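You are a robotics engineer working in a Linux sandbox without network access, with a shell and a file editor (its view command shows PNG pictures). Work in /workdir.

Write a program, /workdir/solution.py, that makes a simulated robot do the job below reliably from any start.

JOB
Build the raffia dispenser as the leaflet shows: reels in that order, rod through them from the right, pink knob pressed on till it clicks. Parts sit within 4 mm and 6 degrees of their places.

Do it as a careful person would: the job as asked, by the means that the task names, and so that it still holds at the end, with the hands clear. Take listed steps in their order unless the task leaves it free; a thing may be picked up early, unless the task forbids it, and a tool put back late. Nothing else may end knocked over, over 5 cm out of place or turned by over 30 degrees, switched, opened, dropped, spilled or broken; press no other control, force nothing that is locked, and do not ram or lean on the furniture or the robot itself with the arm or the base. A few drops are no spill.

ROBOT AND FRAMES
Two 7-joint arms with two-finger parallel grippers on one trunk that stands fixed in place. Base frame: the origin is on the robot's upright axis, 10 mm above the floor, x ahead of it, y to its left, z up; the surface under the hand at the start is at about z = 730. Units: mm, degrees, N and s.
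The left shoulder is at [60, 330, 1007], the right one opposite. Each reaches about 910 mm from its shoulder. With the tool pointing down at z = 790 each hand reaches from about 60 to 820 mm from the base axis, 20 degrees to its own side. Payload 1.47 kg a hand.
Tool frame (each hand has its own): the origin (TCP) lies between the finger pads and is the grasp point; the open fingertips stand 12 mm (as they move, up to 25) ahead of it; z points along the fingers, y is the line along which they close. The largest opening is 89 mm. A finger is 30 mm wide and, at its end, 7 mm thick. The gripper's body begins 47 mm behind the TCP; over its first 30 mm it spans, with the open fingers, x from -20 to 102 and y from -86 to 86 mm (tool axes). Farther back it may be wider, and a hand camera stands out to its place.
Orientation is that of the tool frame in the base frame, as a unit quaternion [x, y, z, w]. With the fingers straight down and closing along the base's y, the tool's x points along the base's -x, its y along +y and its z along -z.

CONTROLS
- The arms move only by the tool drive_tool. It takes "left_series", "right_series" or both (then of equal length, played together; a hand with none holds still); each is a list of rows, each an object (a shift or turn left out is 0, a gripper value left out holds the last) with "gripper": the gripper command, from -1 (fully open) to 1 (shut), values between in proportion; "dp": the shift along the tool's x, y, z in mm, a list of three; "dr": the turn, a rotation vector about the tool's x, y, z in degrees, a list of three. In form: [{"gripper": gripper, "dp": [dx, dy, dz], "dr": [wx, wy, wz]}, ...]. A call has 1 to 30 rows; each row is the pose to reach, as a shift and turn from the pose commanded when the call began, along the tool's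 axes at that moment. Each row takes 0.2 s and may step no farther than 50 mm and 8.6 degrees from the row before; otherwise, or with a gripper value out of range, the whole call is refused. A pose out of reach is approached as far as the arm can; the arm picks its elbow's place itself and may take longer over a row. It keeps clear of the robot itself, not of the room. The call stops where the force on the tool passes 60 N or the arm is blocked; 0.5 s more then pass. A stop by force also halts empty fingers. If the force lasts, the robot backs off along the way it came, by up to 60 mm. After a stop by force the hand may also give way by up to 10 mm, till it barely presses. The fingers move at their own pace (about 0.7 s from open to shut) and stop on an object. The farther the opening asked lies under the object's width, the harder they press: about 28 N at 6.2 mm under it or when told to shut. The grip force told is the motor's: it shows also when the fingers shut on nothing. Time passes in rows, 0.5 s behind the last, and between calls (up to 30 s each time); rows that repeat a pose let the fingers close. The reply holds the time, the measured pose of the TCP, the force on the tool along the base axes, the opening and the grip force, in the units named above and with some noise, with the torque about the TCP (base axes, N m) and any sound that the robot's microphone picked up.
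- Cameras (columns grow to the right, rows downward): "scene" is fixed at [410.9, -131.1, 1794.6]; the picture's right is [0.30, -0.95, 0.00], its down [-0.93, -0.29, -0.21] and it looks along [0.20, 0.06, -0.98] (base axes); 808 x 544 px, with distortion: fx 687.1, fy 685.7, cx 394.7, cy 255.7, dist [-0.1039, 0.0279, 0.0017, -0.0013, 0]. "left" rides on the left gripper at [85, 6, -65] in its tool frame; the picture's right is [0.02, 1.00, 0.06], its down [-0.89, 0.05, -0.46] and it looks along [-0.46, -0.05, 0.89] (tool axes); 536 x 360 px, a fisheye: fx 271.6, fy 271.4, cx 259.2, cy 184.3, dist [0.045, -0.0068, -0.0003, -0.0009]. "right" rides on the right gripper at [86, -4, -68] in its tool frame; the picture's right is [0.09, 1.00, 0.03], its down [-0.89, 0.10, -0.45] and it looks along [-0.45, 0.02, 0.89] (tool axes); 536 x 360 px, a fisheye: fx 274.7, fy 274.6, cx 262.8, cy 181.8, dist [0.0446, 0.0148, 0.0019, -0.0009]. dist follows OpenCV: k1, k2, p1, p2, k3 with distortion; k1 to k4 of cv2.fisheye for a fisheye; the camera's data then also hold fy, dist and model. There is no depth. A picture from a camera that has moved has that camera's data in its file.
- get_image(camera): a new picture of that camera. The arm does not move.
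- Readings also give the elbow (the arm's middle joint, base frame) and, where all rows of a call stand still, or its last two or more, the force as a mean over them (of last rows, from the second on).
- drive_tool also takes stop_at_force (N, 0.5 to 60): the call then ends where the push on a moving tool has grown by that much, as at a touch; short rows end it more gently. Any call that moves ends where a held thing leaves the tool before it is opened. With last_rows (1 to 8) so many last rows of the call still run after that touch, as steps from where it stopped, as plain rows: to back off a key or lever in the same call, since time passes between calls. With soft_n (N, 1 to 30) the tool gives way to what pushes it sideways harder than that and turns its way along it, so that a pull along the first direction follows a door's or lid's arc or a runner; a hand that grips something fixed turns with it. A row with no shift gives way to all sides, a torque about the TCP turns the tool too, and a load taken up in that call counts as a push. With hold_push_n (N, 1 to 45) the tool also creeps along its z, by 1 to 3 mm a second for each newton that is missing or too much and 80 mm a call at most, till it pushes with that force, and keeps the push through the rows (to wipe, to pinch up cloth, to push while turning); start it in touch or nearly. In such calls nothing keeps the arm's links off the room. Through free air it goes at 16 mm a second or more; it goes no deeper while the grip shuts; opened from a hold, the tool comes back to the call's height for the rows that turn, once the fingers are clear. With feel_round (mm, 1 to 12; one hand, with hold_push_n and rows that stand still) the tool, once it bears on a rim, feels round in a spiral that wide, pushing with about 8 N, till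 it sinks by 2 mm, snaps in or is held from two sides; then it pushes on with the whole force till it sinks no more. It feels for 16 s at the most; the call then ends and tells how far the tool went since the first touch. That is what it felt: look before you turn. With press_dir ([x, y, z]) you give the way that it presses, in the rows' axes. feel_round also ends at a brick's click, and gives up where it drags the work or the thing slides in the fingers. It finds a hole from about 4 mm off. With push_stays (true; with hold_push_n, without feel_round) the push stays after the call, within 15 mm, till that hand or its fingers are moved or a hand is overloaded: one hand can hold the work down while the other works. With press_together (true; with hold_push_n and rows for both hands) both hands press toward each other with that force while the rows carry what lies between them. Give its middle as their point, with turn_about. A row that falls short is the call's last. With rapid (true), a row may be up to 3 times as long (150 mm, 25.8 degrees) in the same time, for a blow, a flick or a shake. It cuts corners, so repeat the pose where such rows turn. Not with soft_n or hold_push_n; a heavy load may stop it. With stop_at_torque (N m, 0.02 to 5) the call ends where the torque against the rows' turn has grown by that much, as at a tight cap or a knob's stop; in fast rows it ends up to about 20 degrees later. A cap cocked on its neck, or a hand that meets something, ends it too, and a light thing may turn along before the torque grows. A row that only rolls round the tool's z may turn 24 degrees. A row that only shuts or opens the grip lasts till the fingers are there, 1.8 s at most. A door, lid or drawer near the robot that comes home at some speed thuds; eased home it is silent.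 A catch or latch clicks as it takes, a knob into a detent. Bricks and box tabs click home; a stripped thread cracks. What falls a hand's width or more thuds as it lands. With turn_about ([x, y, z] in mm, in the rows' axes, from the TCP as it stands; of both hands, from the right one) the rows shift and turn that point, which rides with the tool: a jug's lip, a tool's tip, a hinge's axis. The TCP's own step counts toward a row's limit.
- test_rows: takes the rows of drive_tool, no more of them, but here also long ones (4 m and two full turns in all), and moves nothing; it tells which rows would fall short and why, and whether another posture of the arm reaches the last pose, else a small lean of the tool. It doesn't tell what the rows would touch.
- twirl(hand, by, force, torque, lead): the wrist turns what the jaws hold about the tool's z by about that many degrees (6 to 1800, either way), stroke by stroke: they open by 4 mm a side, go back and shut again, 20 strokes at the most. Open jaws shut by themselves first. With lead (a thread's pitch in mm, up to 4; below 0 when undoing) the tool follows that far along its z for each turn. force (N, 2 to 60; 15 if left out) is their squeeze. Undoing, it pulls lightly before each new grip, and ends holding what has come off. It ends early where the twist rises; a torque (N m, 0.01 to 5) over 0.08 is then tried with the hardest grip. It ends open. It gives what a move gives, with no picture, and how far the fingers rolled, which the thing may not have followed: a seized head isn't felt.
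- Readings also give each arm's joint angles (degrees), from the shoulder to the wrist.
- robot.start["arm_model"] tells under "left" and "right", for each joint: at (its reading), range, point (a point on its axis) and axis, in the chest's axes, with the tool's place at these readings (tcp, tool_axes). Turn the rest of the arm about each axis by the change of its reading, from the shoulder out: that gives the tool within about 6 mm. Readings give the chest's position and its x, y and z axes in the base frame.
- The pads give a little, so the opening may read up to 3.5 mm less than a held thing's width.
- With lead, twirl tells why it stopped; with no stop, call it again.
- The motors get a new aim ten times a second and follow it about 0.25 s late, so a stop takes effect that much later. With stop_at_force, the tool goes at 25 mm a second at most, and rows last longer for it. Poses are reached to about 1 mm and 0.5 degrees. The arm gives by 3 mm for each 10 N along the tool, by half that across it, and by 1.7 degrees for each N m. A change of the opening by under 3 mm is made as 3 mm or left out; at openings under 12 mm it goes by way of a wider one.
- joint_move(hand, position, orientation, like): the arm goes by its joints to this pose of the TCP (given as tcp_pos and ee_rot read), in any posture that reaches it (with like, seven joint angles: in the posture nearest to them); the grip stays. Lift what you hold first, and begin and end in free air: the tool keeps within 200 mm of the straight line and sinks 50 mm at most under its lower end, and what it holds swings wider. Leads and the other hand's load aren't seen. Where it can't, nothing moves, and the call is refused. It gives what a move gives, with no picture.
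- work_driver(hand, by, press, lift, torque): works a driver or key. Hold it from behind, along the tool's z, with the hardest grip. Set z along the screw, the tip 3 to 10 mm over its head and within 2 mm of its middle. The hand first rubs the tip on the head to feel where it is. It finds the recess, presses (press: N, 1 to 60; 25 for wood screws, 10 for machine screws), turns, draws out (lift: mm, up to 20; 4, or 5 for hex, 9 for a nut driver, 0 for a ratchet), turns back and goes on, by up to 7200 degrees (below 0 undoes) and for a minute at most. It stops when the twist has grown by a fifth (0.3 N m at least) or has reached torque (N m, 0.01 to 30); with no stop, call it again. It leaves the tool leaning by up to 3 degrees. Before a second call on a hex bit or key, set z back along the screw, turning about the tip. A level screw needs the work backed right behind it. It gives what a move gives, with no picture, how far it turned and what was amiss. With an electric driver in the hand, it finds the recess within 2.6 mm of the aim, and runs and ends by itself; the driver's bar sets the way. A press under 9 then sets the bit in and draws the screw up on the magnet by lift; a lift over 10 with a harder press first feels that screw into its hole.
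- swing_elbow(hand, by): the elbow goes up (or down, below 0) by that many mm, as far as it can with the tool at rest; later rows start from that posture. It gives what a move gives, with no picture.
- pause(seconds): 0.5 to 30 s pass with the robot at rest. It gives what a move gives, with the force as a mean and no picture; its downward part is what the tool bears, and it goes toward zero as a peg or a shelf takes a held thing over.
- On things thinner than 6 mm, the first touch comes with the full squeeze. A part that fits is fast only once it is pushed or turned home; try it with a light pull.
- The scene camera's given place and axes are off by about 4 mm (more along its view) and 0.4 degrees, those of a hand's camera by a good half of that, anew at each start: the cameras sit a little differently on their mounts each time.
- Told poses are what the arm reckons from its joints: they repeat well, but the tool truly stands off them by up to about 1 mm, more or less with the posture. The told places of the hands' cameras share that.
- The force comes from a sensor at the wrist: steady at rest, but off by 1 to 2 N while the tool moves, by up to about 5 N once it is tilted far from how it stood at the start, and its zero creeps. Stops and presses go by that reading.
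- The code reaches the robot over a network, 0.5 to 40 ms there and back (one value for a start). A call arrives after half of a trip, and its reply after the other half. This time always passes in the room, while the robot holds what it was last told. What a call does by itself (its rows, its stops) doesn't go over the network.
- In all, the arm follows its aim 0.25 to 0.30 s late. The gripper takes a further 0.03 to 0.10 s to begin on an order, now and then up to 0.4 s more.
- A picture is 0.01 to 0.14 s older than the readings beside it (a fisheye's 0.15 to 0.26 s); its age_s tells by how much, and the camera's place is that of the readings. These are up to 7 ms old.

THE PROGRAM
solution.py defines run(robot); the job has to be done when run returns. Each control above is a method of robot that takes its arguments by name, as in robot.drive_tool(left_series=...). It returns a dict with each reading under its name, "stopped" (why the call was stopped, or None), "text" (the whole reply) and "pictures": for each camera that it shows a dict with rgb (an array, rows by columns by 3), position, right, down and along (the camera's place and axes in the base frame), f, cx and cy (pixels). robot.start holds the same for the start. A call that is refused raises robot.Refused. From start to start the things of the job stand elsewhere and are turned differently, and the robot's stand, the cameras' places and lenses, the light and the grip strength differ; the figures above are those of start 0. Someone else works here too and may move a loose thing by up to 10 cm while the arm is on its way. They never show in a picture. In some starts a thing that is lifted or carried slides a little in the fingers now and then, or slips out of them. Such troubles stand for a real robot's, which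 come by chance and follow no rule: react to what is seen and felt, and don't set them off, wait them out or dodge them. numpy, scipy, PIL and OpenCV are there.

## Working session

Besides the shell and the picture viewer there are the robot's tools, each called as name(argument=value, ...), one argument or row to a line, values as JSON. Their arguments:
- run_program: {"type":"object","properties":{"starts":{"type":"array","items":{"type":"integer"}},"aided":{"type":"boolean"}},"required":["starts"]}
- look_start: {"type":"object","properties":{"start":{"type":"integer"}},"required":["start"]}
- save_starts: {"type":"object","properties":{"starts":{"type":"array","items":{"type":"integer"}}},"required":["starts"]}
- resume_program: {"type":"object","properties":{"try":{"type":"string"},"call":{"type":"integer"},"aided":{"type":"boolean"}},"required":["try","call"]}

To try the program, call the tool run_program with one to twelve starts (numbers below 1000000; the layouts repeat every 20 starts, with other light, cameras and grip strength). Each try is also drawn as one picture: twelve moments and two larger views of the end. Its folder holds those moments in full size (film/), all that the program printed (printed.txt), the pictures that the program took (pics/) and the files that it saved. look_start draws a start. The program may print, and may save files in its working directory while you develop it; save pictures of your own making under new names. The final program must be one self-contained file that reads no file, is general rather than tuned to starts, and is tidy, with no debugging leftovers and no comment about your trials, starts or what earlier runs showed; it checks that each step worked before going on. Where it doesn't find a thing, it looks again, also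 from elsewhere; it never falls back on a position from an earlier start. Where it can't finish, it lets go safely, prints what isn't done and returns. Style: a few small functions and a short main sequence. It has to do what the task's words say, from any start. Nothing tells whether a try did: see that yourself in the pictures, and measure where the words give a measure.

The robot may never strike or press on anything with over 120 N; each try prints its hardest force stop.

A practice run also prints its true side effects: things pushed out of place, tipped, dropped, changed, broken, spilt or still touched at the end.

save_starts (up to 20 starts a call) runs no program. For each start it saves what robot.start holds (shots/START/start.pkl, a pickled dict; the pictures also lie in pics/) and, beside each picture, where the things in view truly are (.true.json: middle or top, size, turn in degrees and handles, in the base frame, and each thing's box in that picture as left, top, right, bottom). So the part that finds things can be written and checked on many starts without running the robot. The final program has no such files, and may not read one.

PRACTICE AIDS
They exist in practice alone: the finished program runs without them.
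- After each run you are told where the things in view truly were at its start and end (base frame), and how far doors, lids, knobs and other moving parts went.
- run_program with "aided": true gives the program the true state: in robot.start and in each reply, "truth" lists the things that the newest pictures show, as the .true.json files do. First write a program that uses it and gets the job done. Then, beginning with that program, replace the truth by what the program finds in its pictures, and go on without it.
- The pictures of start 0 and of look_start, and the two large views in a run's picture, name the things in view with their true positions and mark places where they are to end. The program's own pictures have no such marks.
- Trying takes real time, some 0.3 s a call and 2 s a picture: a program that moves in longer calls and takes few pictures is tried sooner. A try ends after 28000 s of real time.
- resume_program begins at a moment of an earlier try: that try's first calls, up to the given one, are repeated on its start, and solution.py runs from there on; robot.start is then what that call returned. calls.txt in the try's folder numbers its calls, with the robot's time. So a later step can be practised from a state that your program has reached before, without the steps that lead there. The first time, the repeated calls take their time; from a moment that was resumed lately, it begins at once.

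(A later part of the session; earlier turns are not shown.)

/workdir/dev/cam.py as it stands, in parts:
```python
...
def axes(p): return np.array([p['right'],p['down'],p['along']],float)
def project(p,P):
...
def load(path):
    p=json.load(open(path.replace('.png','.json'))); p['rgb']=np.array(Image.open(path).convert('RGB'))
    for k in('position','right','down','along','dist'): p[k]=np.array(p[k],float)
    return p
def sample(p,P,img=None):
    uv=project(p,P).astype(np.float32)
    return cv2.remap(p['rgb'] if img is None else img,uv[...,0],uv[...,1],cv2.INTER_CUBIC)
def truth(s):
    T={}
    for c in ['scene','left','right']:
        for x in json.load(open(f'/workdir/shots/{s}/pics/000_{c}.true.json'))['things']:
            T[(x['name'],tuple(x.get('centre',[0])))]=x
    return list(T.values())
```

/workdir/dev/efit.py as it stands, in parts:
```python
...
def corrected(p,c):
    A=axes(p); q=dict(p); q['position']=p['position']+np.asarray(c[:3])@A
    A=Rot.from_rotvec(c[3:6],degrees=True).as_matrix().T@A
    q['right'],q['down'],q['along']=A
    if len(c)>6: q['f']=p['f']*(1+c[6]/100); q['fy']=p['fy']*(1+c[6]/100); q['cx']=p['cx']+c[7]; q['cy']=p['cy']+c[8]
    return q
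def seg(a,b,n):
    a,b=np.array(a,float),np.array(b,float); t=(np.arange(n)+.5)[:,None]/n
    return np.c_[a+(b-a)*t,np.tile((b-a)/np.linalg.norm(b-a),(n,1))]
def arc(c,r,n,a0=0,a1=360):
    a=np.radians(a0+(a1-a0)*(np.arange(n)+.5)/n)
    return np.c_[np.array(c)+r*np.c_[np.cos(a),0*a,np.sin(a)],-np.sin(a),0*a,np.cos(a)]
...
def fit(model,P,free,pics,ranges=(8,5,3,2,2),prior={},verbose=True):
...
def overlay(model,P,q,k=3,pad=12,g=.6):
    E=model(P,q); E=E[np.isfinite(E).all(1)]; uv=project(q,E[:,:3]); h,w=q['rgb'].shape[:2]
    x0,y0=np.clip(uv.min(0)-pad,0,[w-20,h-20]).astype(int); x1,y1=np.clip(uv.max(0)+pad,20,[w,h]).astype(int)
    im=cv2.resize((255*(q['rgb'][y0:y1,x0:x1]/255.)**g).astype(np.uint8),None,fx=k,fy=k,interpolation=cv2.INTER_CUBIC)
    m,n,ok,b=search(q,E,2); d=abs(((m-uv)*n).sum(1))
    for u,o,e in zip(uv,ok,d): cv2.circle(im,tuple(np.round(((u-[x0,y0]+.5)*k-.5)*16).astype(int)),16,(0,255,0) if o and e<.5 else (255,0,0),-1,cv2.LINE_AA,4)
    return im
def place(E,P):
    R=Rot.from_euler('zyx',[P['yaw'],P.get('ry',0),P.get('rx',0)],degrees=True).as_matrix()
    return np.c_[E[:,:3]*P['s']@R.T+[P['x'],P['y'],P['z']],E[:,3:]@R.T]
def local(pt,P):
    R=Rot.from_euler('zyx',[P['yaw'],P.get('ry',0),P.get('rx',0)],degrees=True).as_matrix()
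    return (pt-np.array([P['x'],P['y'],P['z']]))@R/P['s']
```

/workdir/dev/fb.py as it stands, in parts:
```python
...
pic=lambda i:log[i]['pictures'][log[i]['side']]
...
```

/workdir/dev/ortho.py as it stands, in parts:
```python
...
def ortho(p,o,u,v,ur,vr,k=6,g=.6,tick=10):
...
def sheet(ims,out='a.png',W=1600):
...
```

View /workdir/dev/a.png

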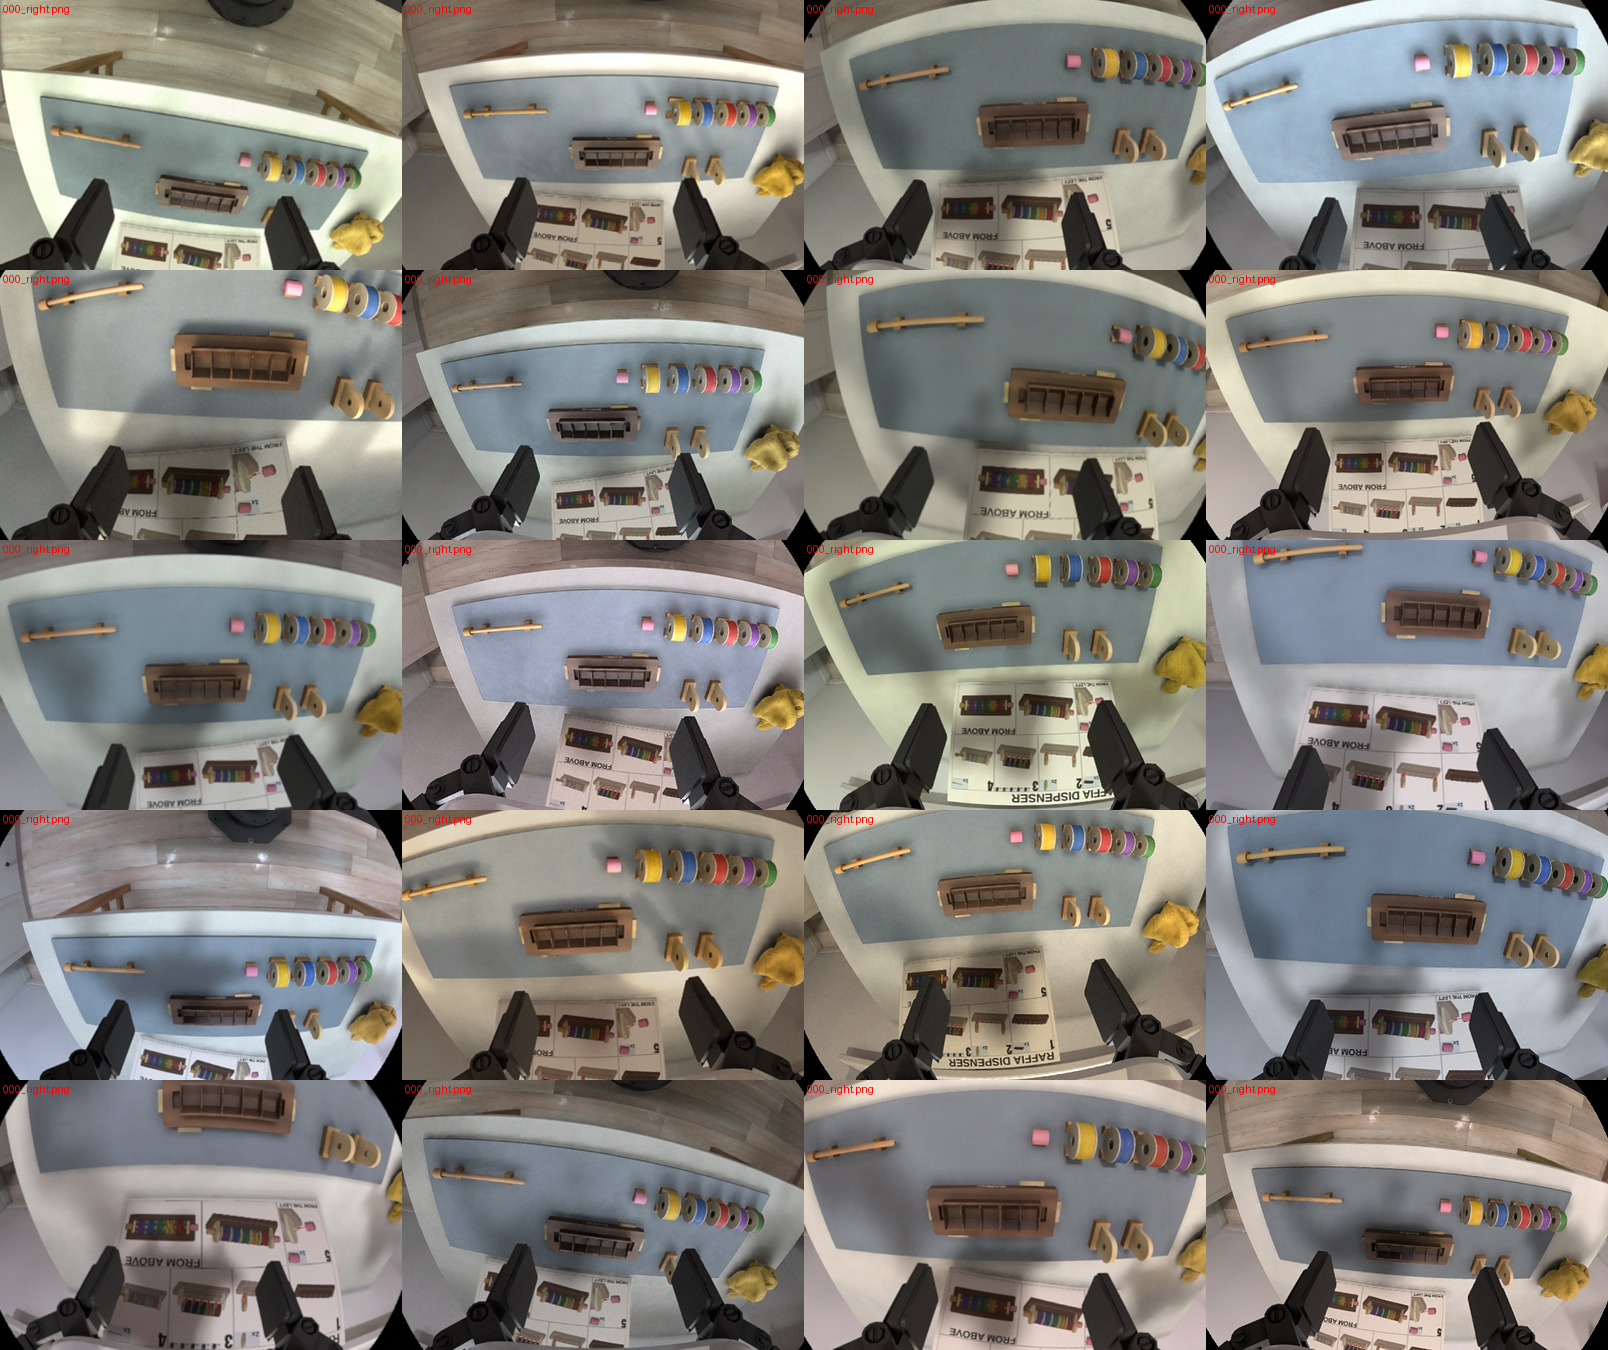

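```bash
cd /workdir/dev; cat > ff.py <<'E'
from efit import *; from ortho import *
import warnings; warnings.filterwarnings('ignore')
def toolpic(s,side):
    d=pickle.load(open(f'../shots/{s}/start.pkl','rb')); p=dict(d['pictures'][side])
    A=np.array(d['arm_model'][side]['tool_axes'])@np.array(d['chest axes'])
    p['position']=A@(p['position']-d[side+'_tcp_pos'])
    for k in('right','down','along'): p[k]=A@p[k]
    p['open']=d[side+'_opening']; return p
if __name__=='__main__':
    P=pickle.load(open('Pb3.pkl','rb'))
    q=corrected(toolpic(2,'right'),[P['c%d'%i] for i in range(6)])
    X,Y,Z=np.eye(3)
    sheet([ortho(q,s*44.4*Y,X,Z,(-30,30),(-40,25),k=8,g=.45) for s in(-1,1)]+[ortho(q,15*X,Y,Z,(-70,70),(-40,25),k=8,g=.45)]+[cv2.resize((255*(q['rgb'][220:,40:460]/255.)**.45).astype(np.uint8),None,fx=3.5,fy=3.5,interpolation=cv2.INTER_CUBIC)])
    print(np.std([toolpic(s,h)['position'] for s in range(20) for h in('left','right')],0),np.mean([toolpic(s,h)['position'] for s in range(20) for h in('left','right')],0))
    print(np.std([toolpic(s,h)['along'] for s in range(20) for h in('left','right')],0),np.mean([toolpic(s,h)['along'] for s in range(20) for h in('left','right')],0))
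E
python3 ff.py
```

```text
[2.75 3.47 1.91] [ 87.95   0.79 -65.93]
[0.05 0.04 0.03] [-0.5  -0.01  0.86]
```

View /workdir/dev/a.png

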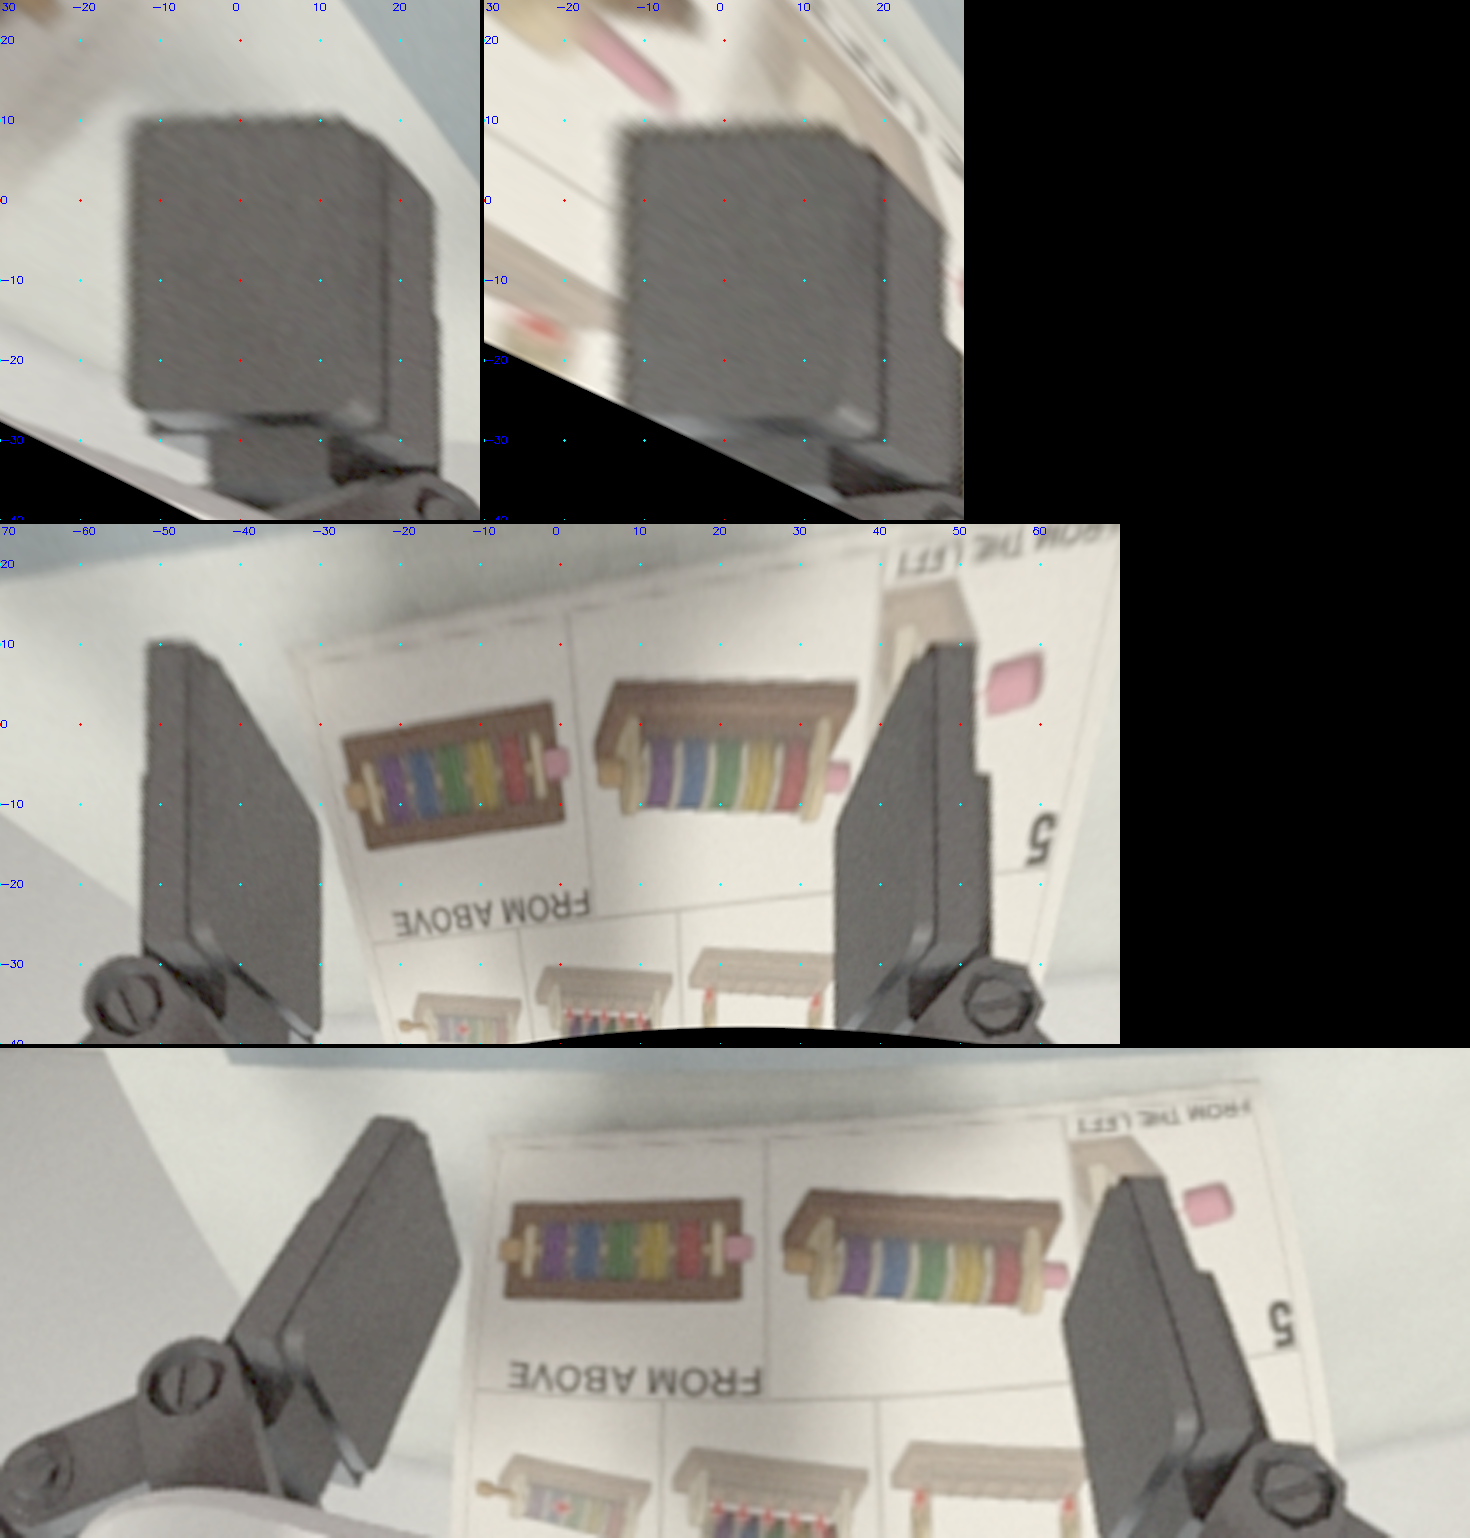

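```bash
cd /workdir/dev; cat > ff2.py <<'E'
from ff import *
def fing(P,q):
    E=[]
    for s,t in((-1,'a'),(1,'b')):
        y=q['open']/2
        E+=[seg([-12,s*y,P['zt'+t]],[10,s*y,P['zt'+t]],12),seg([-P['xr'+t],s*y,-16],[-P['xr'+t],s*y,8],12),
            seg([15,s*(y+3.2),P['zs'+t]],[15,s*(y+6.2),P['zs'+t]],4),seg([15,s*(y+P['yo'+t]),-3],[15,s*(y+P['yo'+t]),9],8)]
    return np.vstack(E)
S={k+t:v for t in'ab' for k,v in dict(zt=11.5,xr=15,zs=12,yo=7.2).items()}
pics=[toolpic(s,h) for s in range(20) for h in('left','right')]
C=['c%d'%i for i in range(6)]; pr={c:(0,2.5/.3 if i<3 else .25/.3) for i,c in enumerate(C)}
def coarse(p):
    g=cv2.GaussianBlur(np.log(p['rgb'].mean(2).astype(np.float32)+20),(0,0),1.5); E=fing(S,p); best=None
    gx,gy=cv2.Sobel(g,-1,1,0),cv2.Sobel(g,-1,0,1)
    D=np.stack(np.meshgrid(*[np.arange(-8,8.1,1)]*3),-1).reshape(-1,3)
    uv=project(p,E[None,:,:3]-(D@axes(p))[:,None]).astype(np.float32)
    t=project(p,E[:,:3]+E[:,3:]*.1)-project(p,E[:,:3]); t/=np.linalg.norm(t,axis=1,keepdims=True)
    sc=abs(cv2.remap(gx,uv[...,0],uv[...,1],1)*-t[:,1]+cv2.remap(gy,uv[...,0],uv[...,1],1)*t[:,0]).mean(1)
    return D[sc.argmax()]
cs=[dict(zip(C,list(coarse(p))+[0,0,0])) for p in pics]
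for it in range(5):
    qs=[]
    for p,c in zip(pics,cs):
        P,q=fit(fing,dict(S,**c),C[:3],[p],(3,2),prior={k:pr[k] for k in C[:3]},verbose=it==4); c.update({k:P[k] for k in C})
    m=np.mean([[c[k] for k in C] for c in cs],0)
    qs=[corrected(p,np.array([c[k] for k in C])-m) for p,c in zip(pics,cs)]
    P,_=fit(fing,S,list(S),qs,(3,2)); S={k:P[k] for k in S}
    print(m,np.std([[c[k] for k in C] for c in cs],0))
E
python3 ff2.py | cut -c1-200 | awk 'NR<9||NR>38||NR==14'
cat > col.py <<'E'
from cam import *
from collections import defaultdict
np.set_printoptions(precision=2,suppress=True,linewidth=200)
D=defaultdict(list)
for s in range(20):
    T=truth(s); d=pickle.load(open(f'../shots/{s}/start.pkl','rb')); b=[x for x in T if 'board' in x['name']][0]
    for h in('left','right'):
        p=d['pictures'][h]; img=cv2.GaussianBlur(p['rgb'].astype(np.float32),(0,0),1)
        X,Y=np.meshgrid(np.arange(-130,130,5),np.arange(-350,350,5)); pts=np.stack([X+b['centre'][0],Y+b['centre'][1],0*X+745],-1)
        c=sample(p,pts,img).reshape(-1,3); c=c[c.min(1)>40]; ref=np.median(np.log(c+5),0)
        for x in T:
            n=x['name']
            if 'leaf' in n or 'board' in n: continue
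            P=np.array(x['centre'])+([0,0,24] if 'reel' in n else [-34,0,-3] if 'base' in n else [0,0,22] if 'upr' in n else [0,0,5] if 'knob' in n else 0)
            uv=project(p,P)
            if not(20<uv[0]<516 and 10<uv[1]<215): continue
            u,v=np.round(uv).astype(int); l=np.log(img[v-3:v+4,u-3:u+4].reshape(-1,3)+5)-ref
            a,bb=l[:,0]-l[:,1]/2-l[:,2]/2,(l[:,1]-l[:,2])*.866; r=np.hypot(a,bb); i=np.argsort(r)[-8]
            D[n].append([(np.degrees(np.arctan2(bb[i],a[i]))+100)%360-100,r[i],l[i].mean()])
for k,v in D.items(): print(k.ljust(22),len(v),np.min(v,0),np.median(v,0),np.max(v,0))
E
python3 col.py
```

```text
n 2821 med 0.134 {'zta': 11.44, 'xra': 14.88, 'zsa': 11.14, 'yoa': 7.4, 'ztb': 10.38, 'xrb': 13.32, 'zsb': 11.16, 'yob': 8.11}
[-0.33  0.37  0.93  0.    0.    0.  ] [1.64 1.43 2.82 0.   0.   0.  ]
n 2845 med 0.113 {'zta': 11.44, 'xra': 14.88, 'zsa': 11.14, 'yoa': 7.4, 'ztb': 10.35, 'xrb': 13.32, 'zsb': 11.16, 'yob': 8.11}
[-0.   -0.    0.01  0.    0.    0.  ] [1.63 1.43 2.83 0.   0.   0.  ]
n 2843 med 0.113 {'zta': 11.44, 'xra': 14.88, 'zsa': 11.15, 'yoa': 7.4, 'ztb': 10.35, 'xrb': 13.32, 'zsb': 11.17, 'yob': 8.11}
[-0.  0.  0.  0.  0.  0.] [1.63 1.43 2.83 0.   0.   0.  ]
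n 2844 med 0.112 {'zta': 11.44, 'xra': 14.88, 'zsa': 11.15, 'yoa': 7.4, 'ztb': 10.35, 'xrb': 13.32, 'zsb': 11.17, 'yob': 8.11}
[-0.  0.  0.  0.  0.  0.] [1.63 1.43 2.83 0.   0.   0.  ]
n 75 med 0.057 {'c0': 0.14, 'c1': 3.7, 'c2': -4.25}
n 75 med 0.153 {'c0': -0.45, 'c1': -1.24, 'c2': -2.5}
n 74 med 0.097 {'c0': 1.4, 'c1': 0.82, 'c2': 0.79}
n 75 med 0.086 {'c0': 1.24, 'c1': -2.18, 'c2': -1.45}
n 75 med 0.095 {'c0': -2.95, 'c1': -0.26, 'c2': -2.85}
n 75 med 0.13 {'c0': -1.99, 'c1': 1.57, 'c2': 2.19}
n 75 med 0.1 {'c0': -1.07, 'c1': 1.38, 'c2': -1.54}
n 73 med 0.059 {'c0': -0.1, 'c1': -1.37, 'c2': 1.53}
n 75 med 0.069 {'c0': -3.0, 'c1': 0.41, 'c2': 4.26}
n 74 med 0.109 {'c0': 3.23, 'c1': -1.35, 'c2': 0.56}
n 73 med 0.123 {'c0': -1.81, 'c1': -0.33, 'c2': 1.74}
n 2844 med 0.112 {'zta': 11.44, 'xra': 14.88, 'zsa': 11.15, 'yoa': 7.4, 'ztb': 10.35, 'xrb': 13.32, 'zsb': 11.17, 'yob': 8.11}
[-0.  0.  0.  0.  0.  0.] [1.63 1.43 2.83 0.   0.   0.  ]
yellow raffia reel     37 [45.05  0.71 -0.08] [49.65  1.13  0.08] [54.14  1.53  0.29]
blue raffia reel       37 [208.72   0.42  -0.36] [214.77   0.6   -0.16] [219.69   0.72   0.02]
end knob               36 [-27.32   0.17  -0.59] [-10.28   0.44   0.26] [40.75  0.72  0.5 ]
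dispenser rod          20 [28.56  0.37 -0.15] [35.    0.53  0.05] [40.16  0.69  0.23]
red raffia reel        34 [-6.61  0.75 -0.42] [ 4.53  0.97 -0.22] [16.86  1.2   0.01]
green raffia reel      30 [94.7   0.38 -0.4 ] [103.23   0.49  -0.21] [109.54   0.58  -0.08]
purple raffia reel     34 [-73.45   0.38  -0.26] [-68.63   0.51  -0.06] [-62.27   0.58   0.09]
dispenser base         31 [15.24  0.27 -1.48] [25.81  0.49 -0.7 ] [33.69  0.61 -0.43]
dispenser upright      44 [32.62  0.35 -0.49] [37.17  0.51 -0.19] [42.26  0.84  0.25]
yellow t-shirt         15 [41.73  0.79 -0.61] [45.87  1.   -0.15] [50.14  1.18  0.16]
```

```bash
cd /workdir/dev; cat > fp.py <<'E'
from fb import *
CAM=dict(c0=.2,c1=3.6,c2=-4.4,c3=-.27,c4=-.08,c5=.12,s=811/840,yaw=6.53)
def sil(e,y0,y1,r0,r1,n):
    a=np.arctan2(e[2],e[0]); b=np.arccos(r0/np.hypot(e[0],e[2]))
    return [seg([r0*np.cos(t),y0,r0*np.sin(t)],[r1*np.cos(t),y1,r1*np.sin(t)],n) for t in(a-b,a+b)]
def rim(e,y,r,side,n,full=False):
    E=arc([0,y,0],r,n); vis=((E[:,0]*e[0]+E[:,2]*e[2])>r*r*1.1)&(not full)|(side*(e[1]-y)>15)
    E[~vis]=np.nan; return E
def up(P,q):
    e=local(q['position'],P); s=np.sign(e[1]); w=P['w']; E=[]
    for t in(-1,1):
        y=5*t; A=arc([0,y,P['top']-w],w,24,0,180); 
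        if t!=s: A[(A[:,0]*e[0]+(A[:,2]-P['top']+w)*(e[2]-P['top']+w))<w*w]=np.nan
        E+=[A]+[seg([k*w,y,-30],[k*w,y,4],10)*(1 if t==s or k*e[0]>w else np.nan) for k in(-1,1)]
    E+=[arc([0,5*s,0],P['rh'],16),seg([-w,5*s,-P['sh']],[w,5*s,-P['sh']],12)]
    return place(np.vstack(E),P)
def reel(P,q):
    e=local(q['position'],P); E=[]
    for t in(-1,1): E+=[rim(e,t*P['hw'],P['r'],t,40),rim(e,t*P['hi'],P['r'],0,40),rim(e,t*P['hw'],P['rh'],t,16,True)]
    return place(np.vstack(E),P)
def rod(P,q):
    e=local(q['position'],P); L=P['L']
    E=sil(e,-80,100,P['r'],P['r'],50)+sil(e,-L+3,-L+22,P['R'],P['R'],8)+sil(e,L-P['tl'],L,P['r'],P['rt'],3)+[rim(e,-L+P['hl'],P['R'],0,20),rim(e,-L,P['R']-1,0,20),rim(e,L,P['rt'],0,10)]
    return place(np.vstack(E),P)
def knob(P,q):
    e=local(q['position'],P)
    return place(np.vstack(sil(e,-9,11,P['r'],P['r'],8)+[rim(e,P['L'],P['r'],1,24),rim(e,P['L'],P['rh'],1,16,True),rim(e,-P['L']+1.,P['r']-.7,-1,24)]),P)
def div(P,q):
    E=[seg([-17,k*P['pitch'],P['hd']],[17,k*P['pitch'],P['hd']],10) for k in np.arange(-2.5,3)]
    return place(np.vstack(E),P)
ims=[]
def go(m,P,ids,k,show=3,fix=()):
    pics=[pic(i) for i in ids]; fr=[k for k in P if k not in fix]; P=dict(P,**CAM)
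    if not fix:P,_=fit(m,P,['x','y','z'],pics,(4,3),verbose=False)
    P,cs=fit(m,P,fr,pics,(3,2,2,2)); ims.extend(overlay(m,P,c,k) for c in cs[:show])
go(up,dict(x=526,y=21,z=794,w=24,top=30,rh=6,sh=32),[3,16,17,0,2],5)
go(reel,dict(x=371,y=-65,z=776,hw=13,hi=11,r=27,rh=7.75),[13,12,18,0,11],4)
go(knob,dict(x=377,y=-120,z=761,r=11,L=12,rh=5.2),[12,11,18,10,0],6)
go(rod,dict(x=414,y=-442,z=766,L=111,r=5.2,R=11,tl=6,rt=2.6,hl=24),[5,6,8,7],3)
go(div,dict(x=505.21,y=-175.86,z=761.74,pitch=31,hd=21.6),[1,0,2,3,4,9,10],3,1,'xyz')
sheet(ims)
E
python3 fp.py
```

```text
n 477 med 0.19 {'x': 526.2, 'y': 21.07, 'z': 792.79, 'w': 23.62, 'top': 31.05, 'rh': 5.62, 'sh': 31.23}
n 397 med 0.296 {'x': 371.01, 'y': -65.21, 'z': 775.45, 'hw': 13.07, 'hi': 11.4, 'r': 26.83, 'rh': 9.16}
n 262 med 0.341 {'x': 377.28, 'y': -120.5, 'z': 760.8, 'r': 10.91, 'L': 11.73, 'rh': 6.83}
n 494 med 0.22 {'x': 414.17, 'y': -441.05, 'z': 766.39, 'L': 110.25, 'r': 4.98, 'R': 10.81, 'tl': 3.64, 'rt': 2.48, 'hl': 23.09}
n 372 med 0.632 {'pitch': 30.34, 'hd': 21.69}
```

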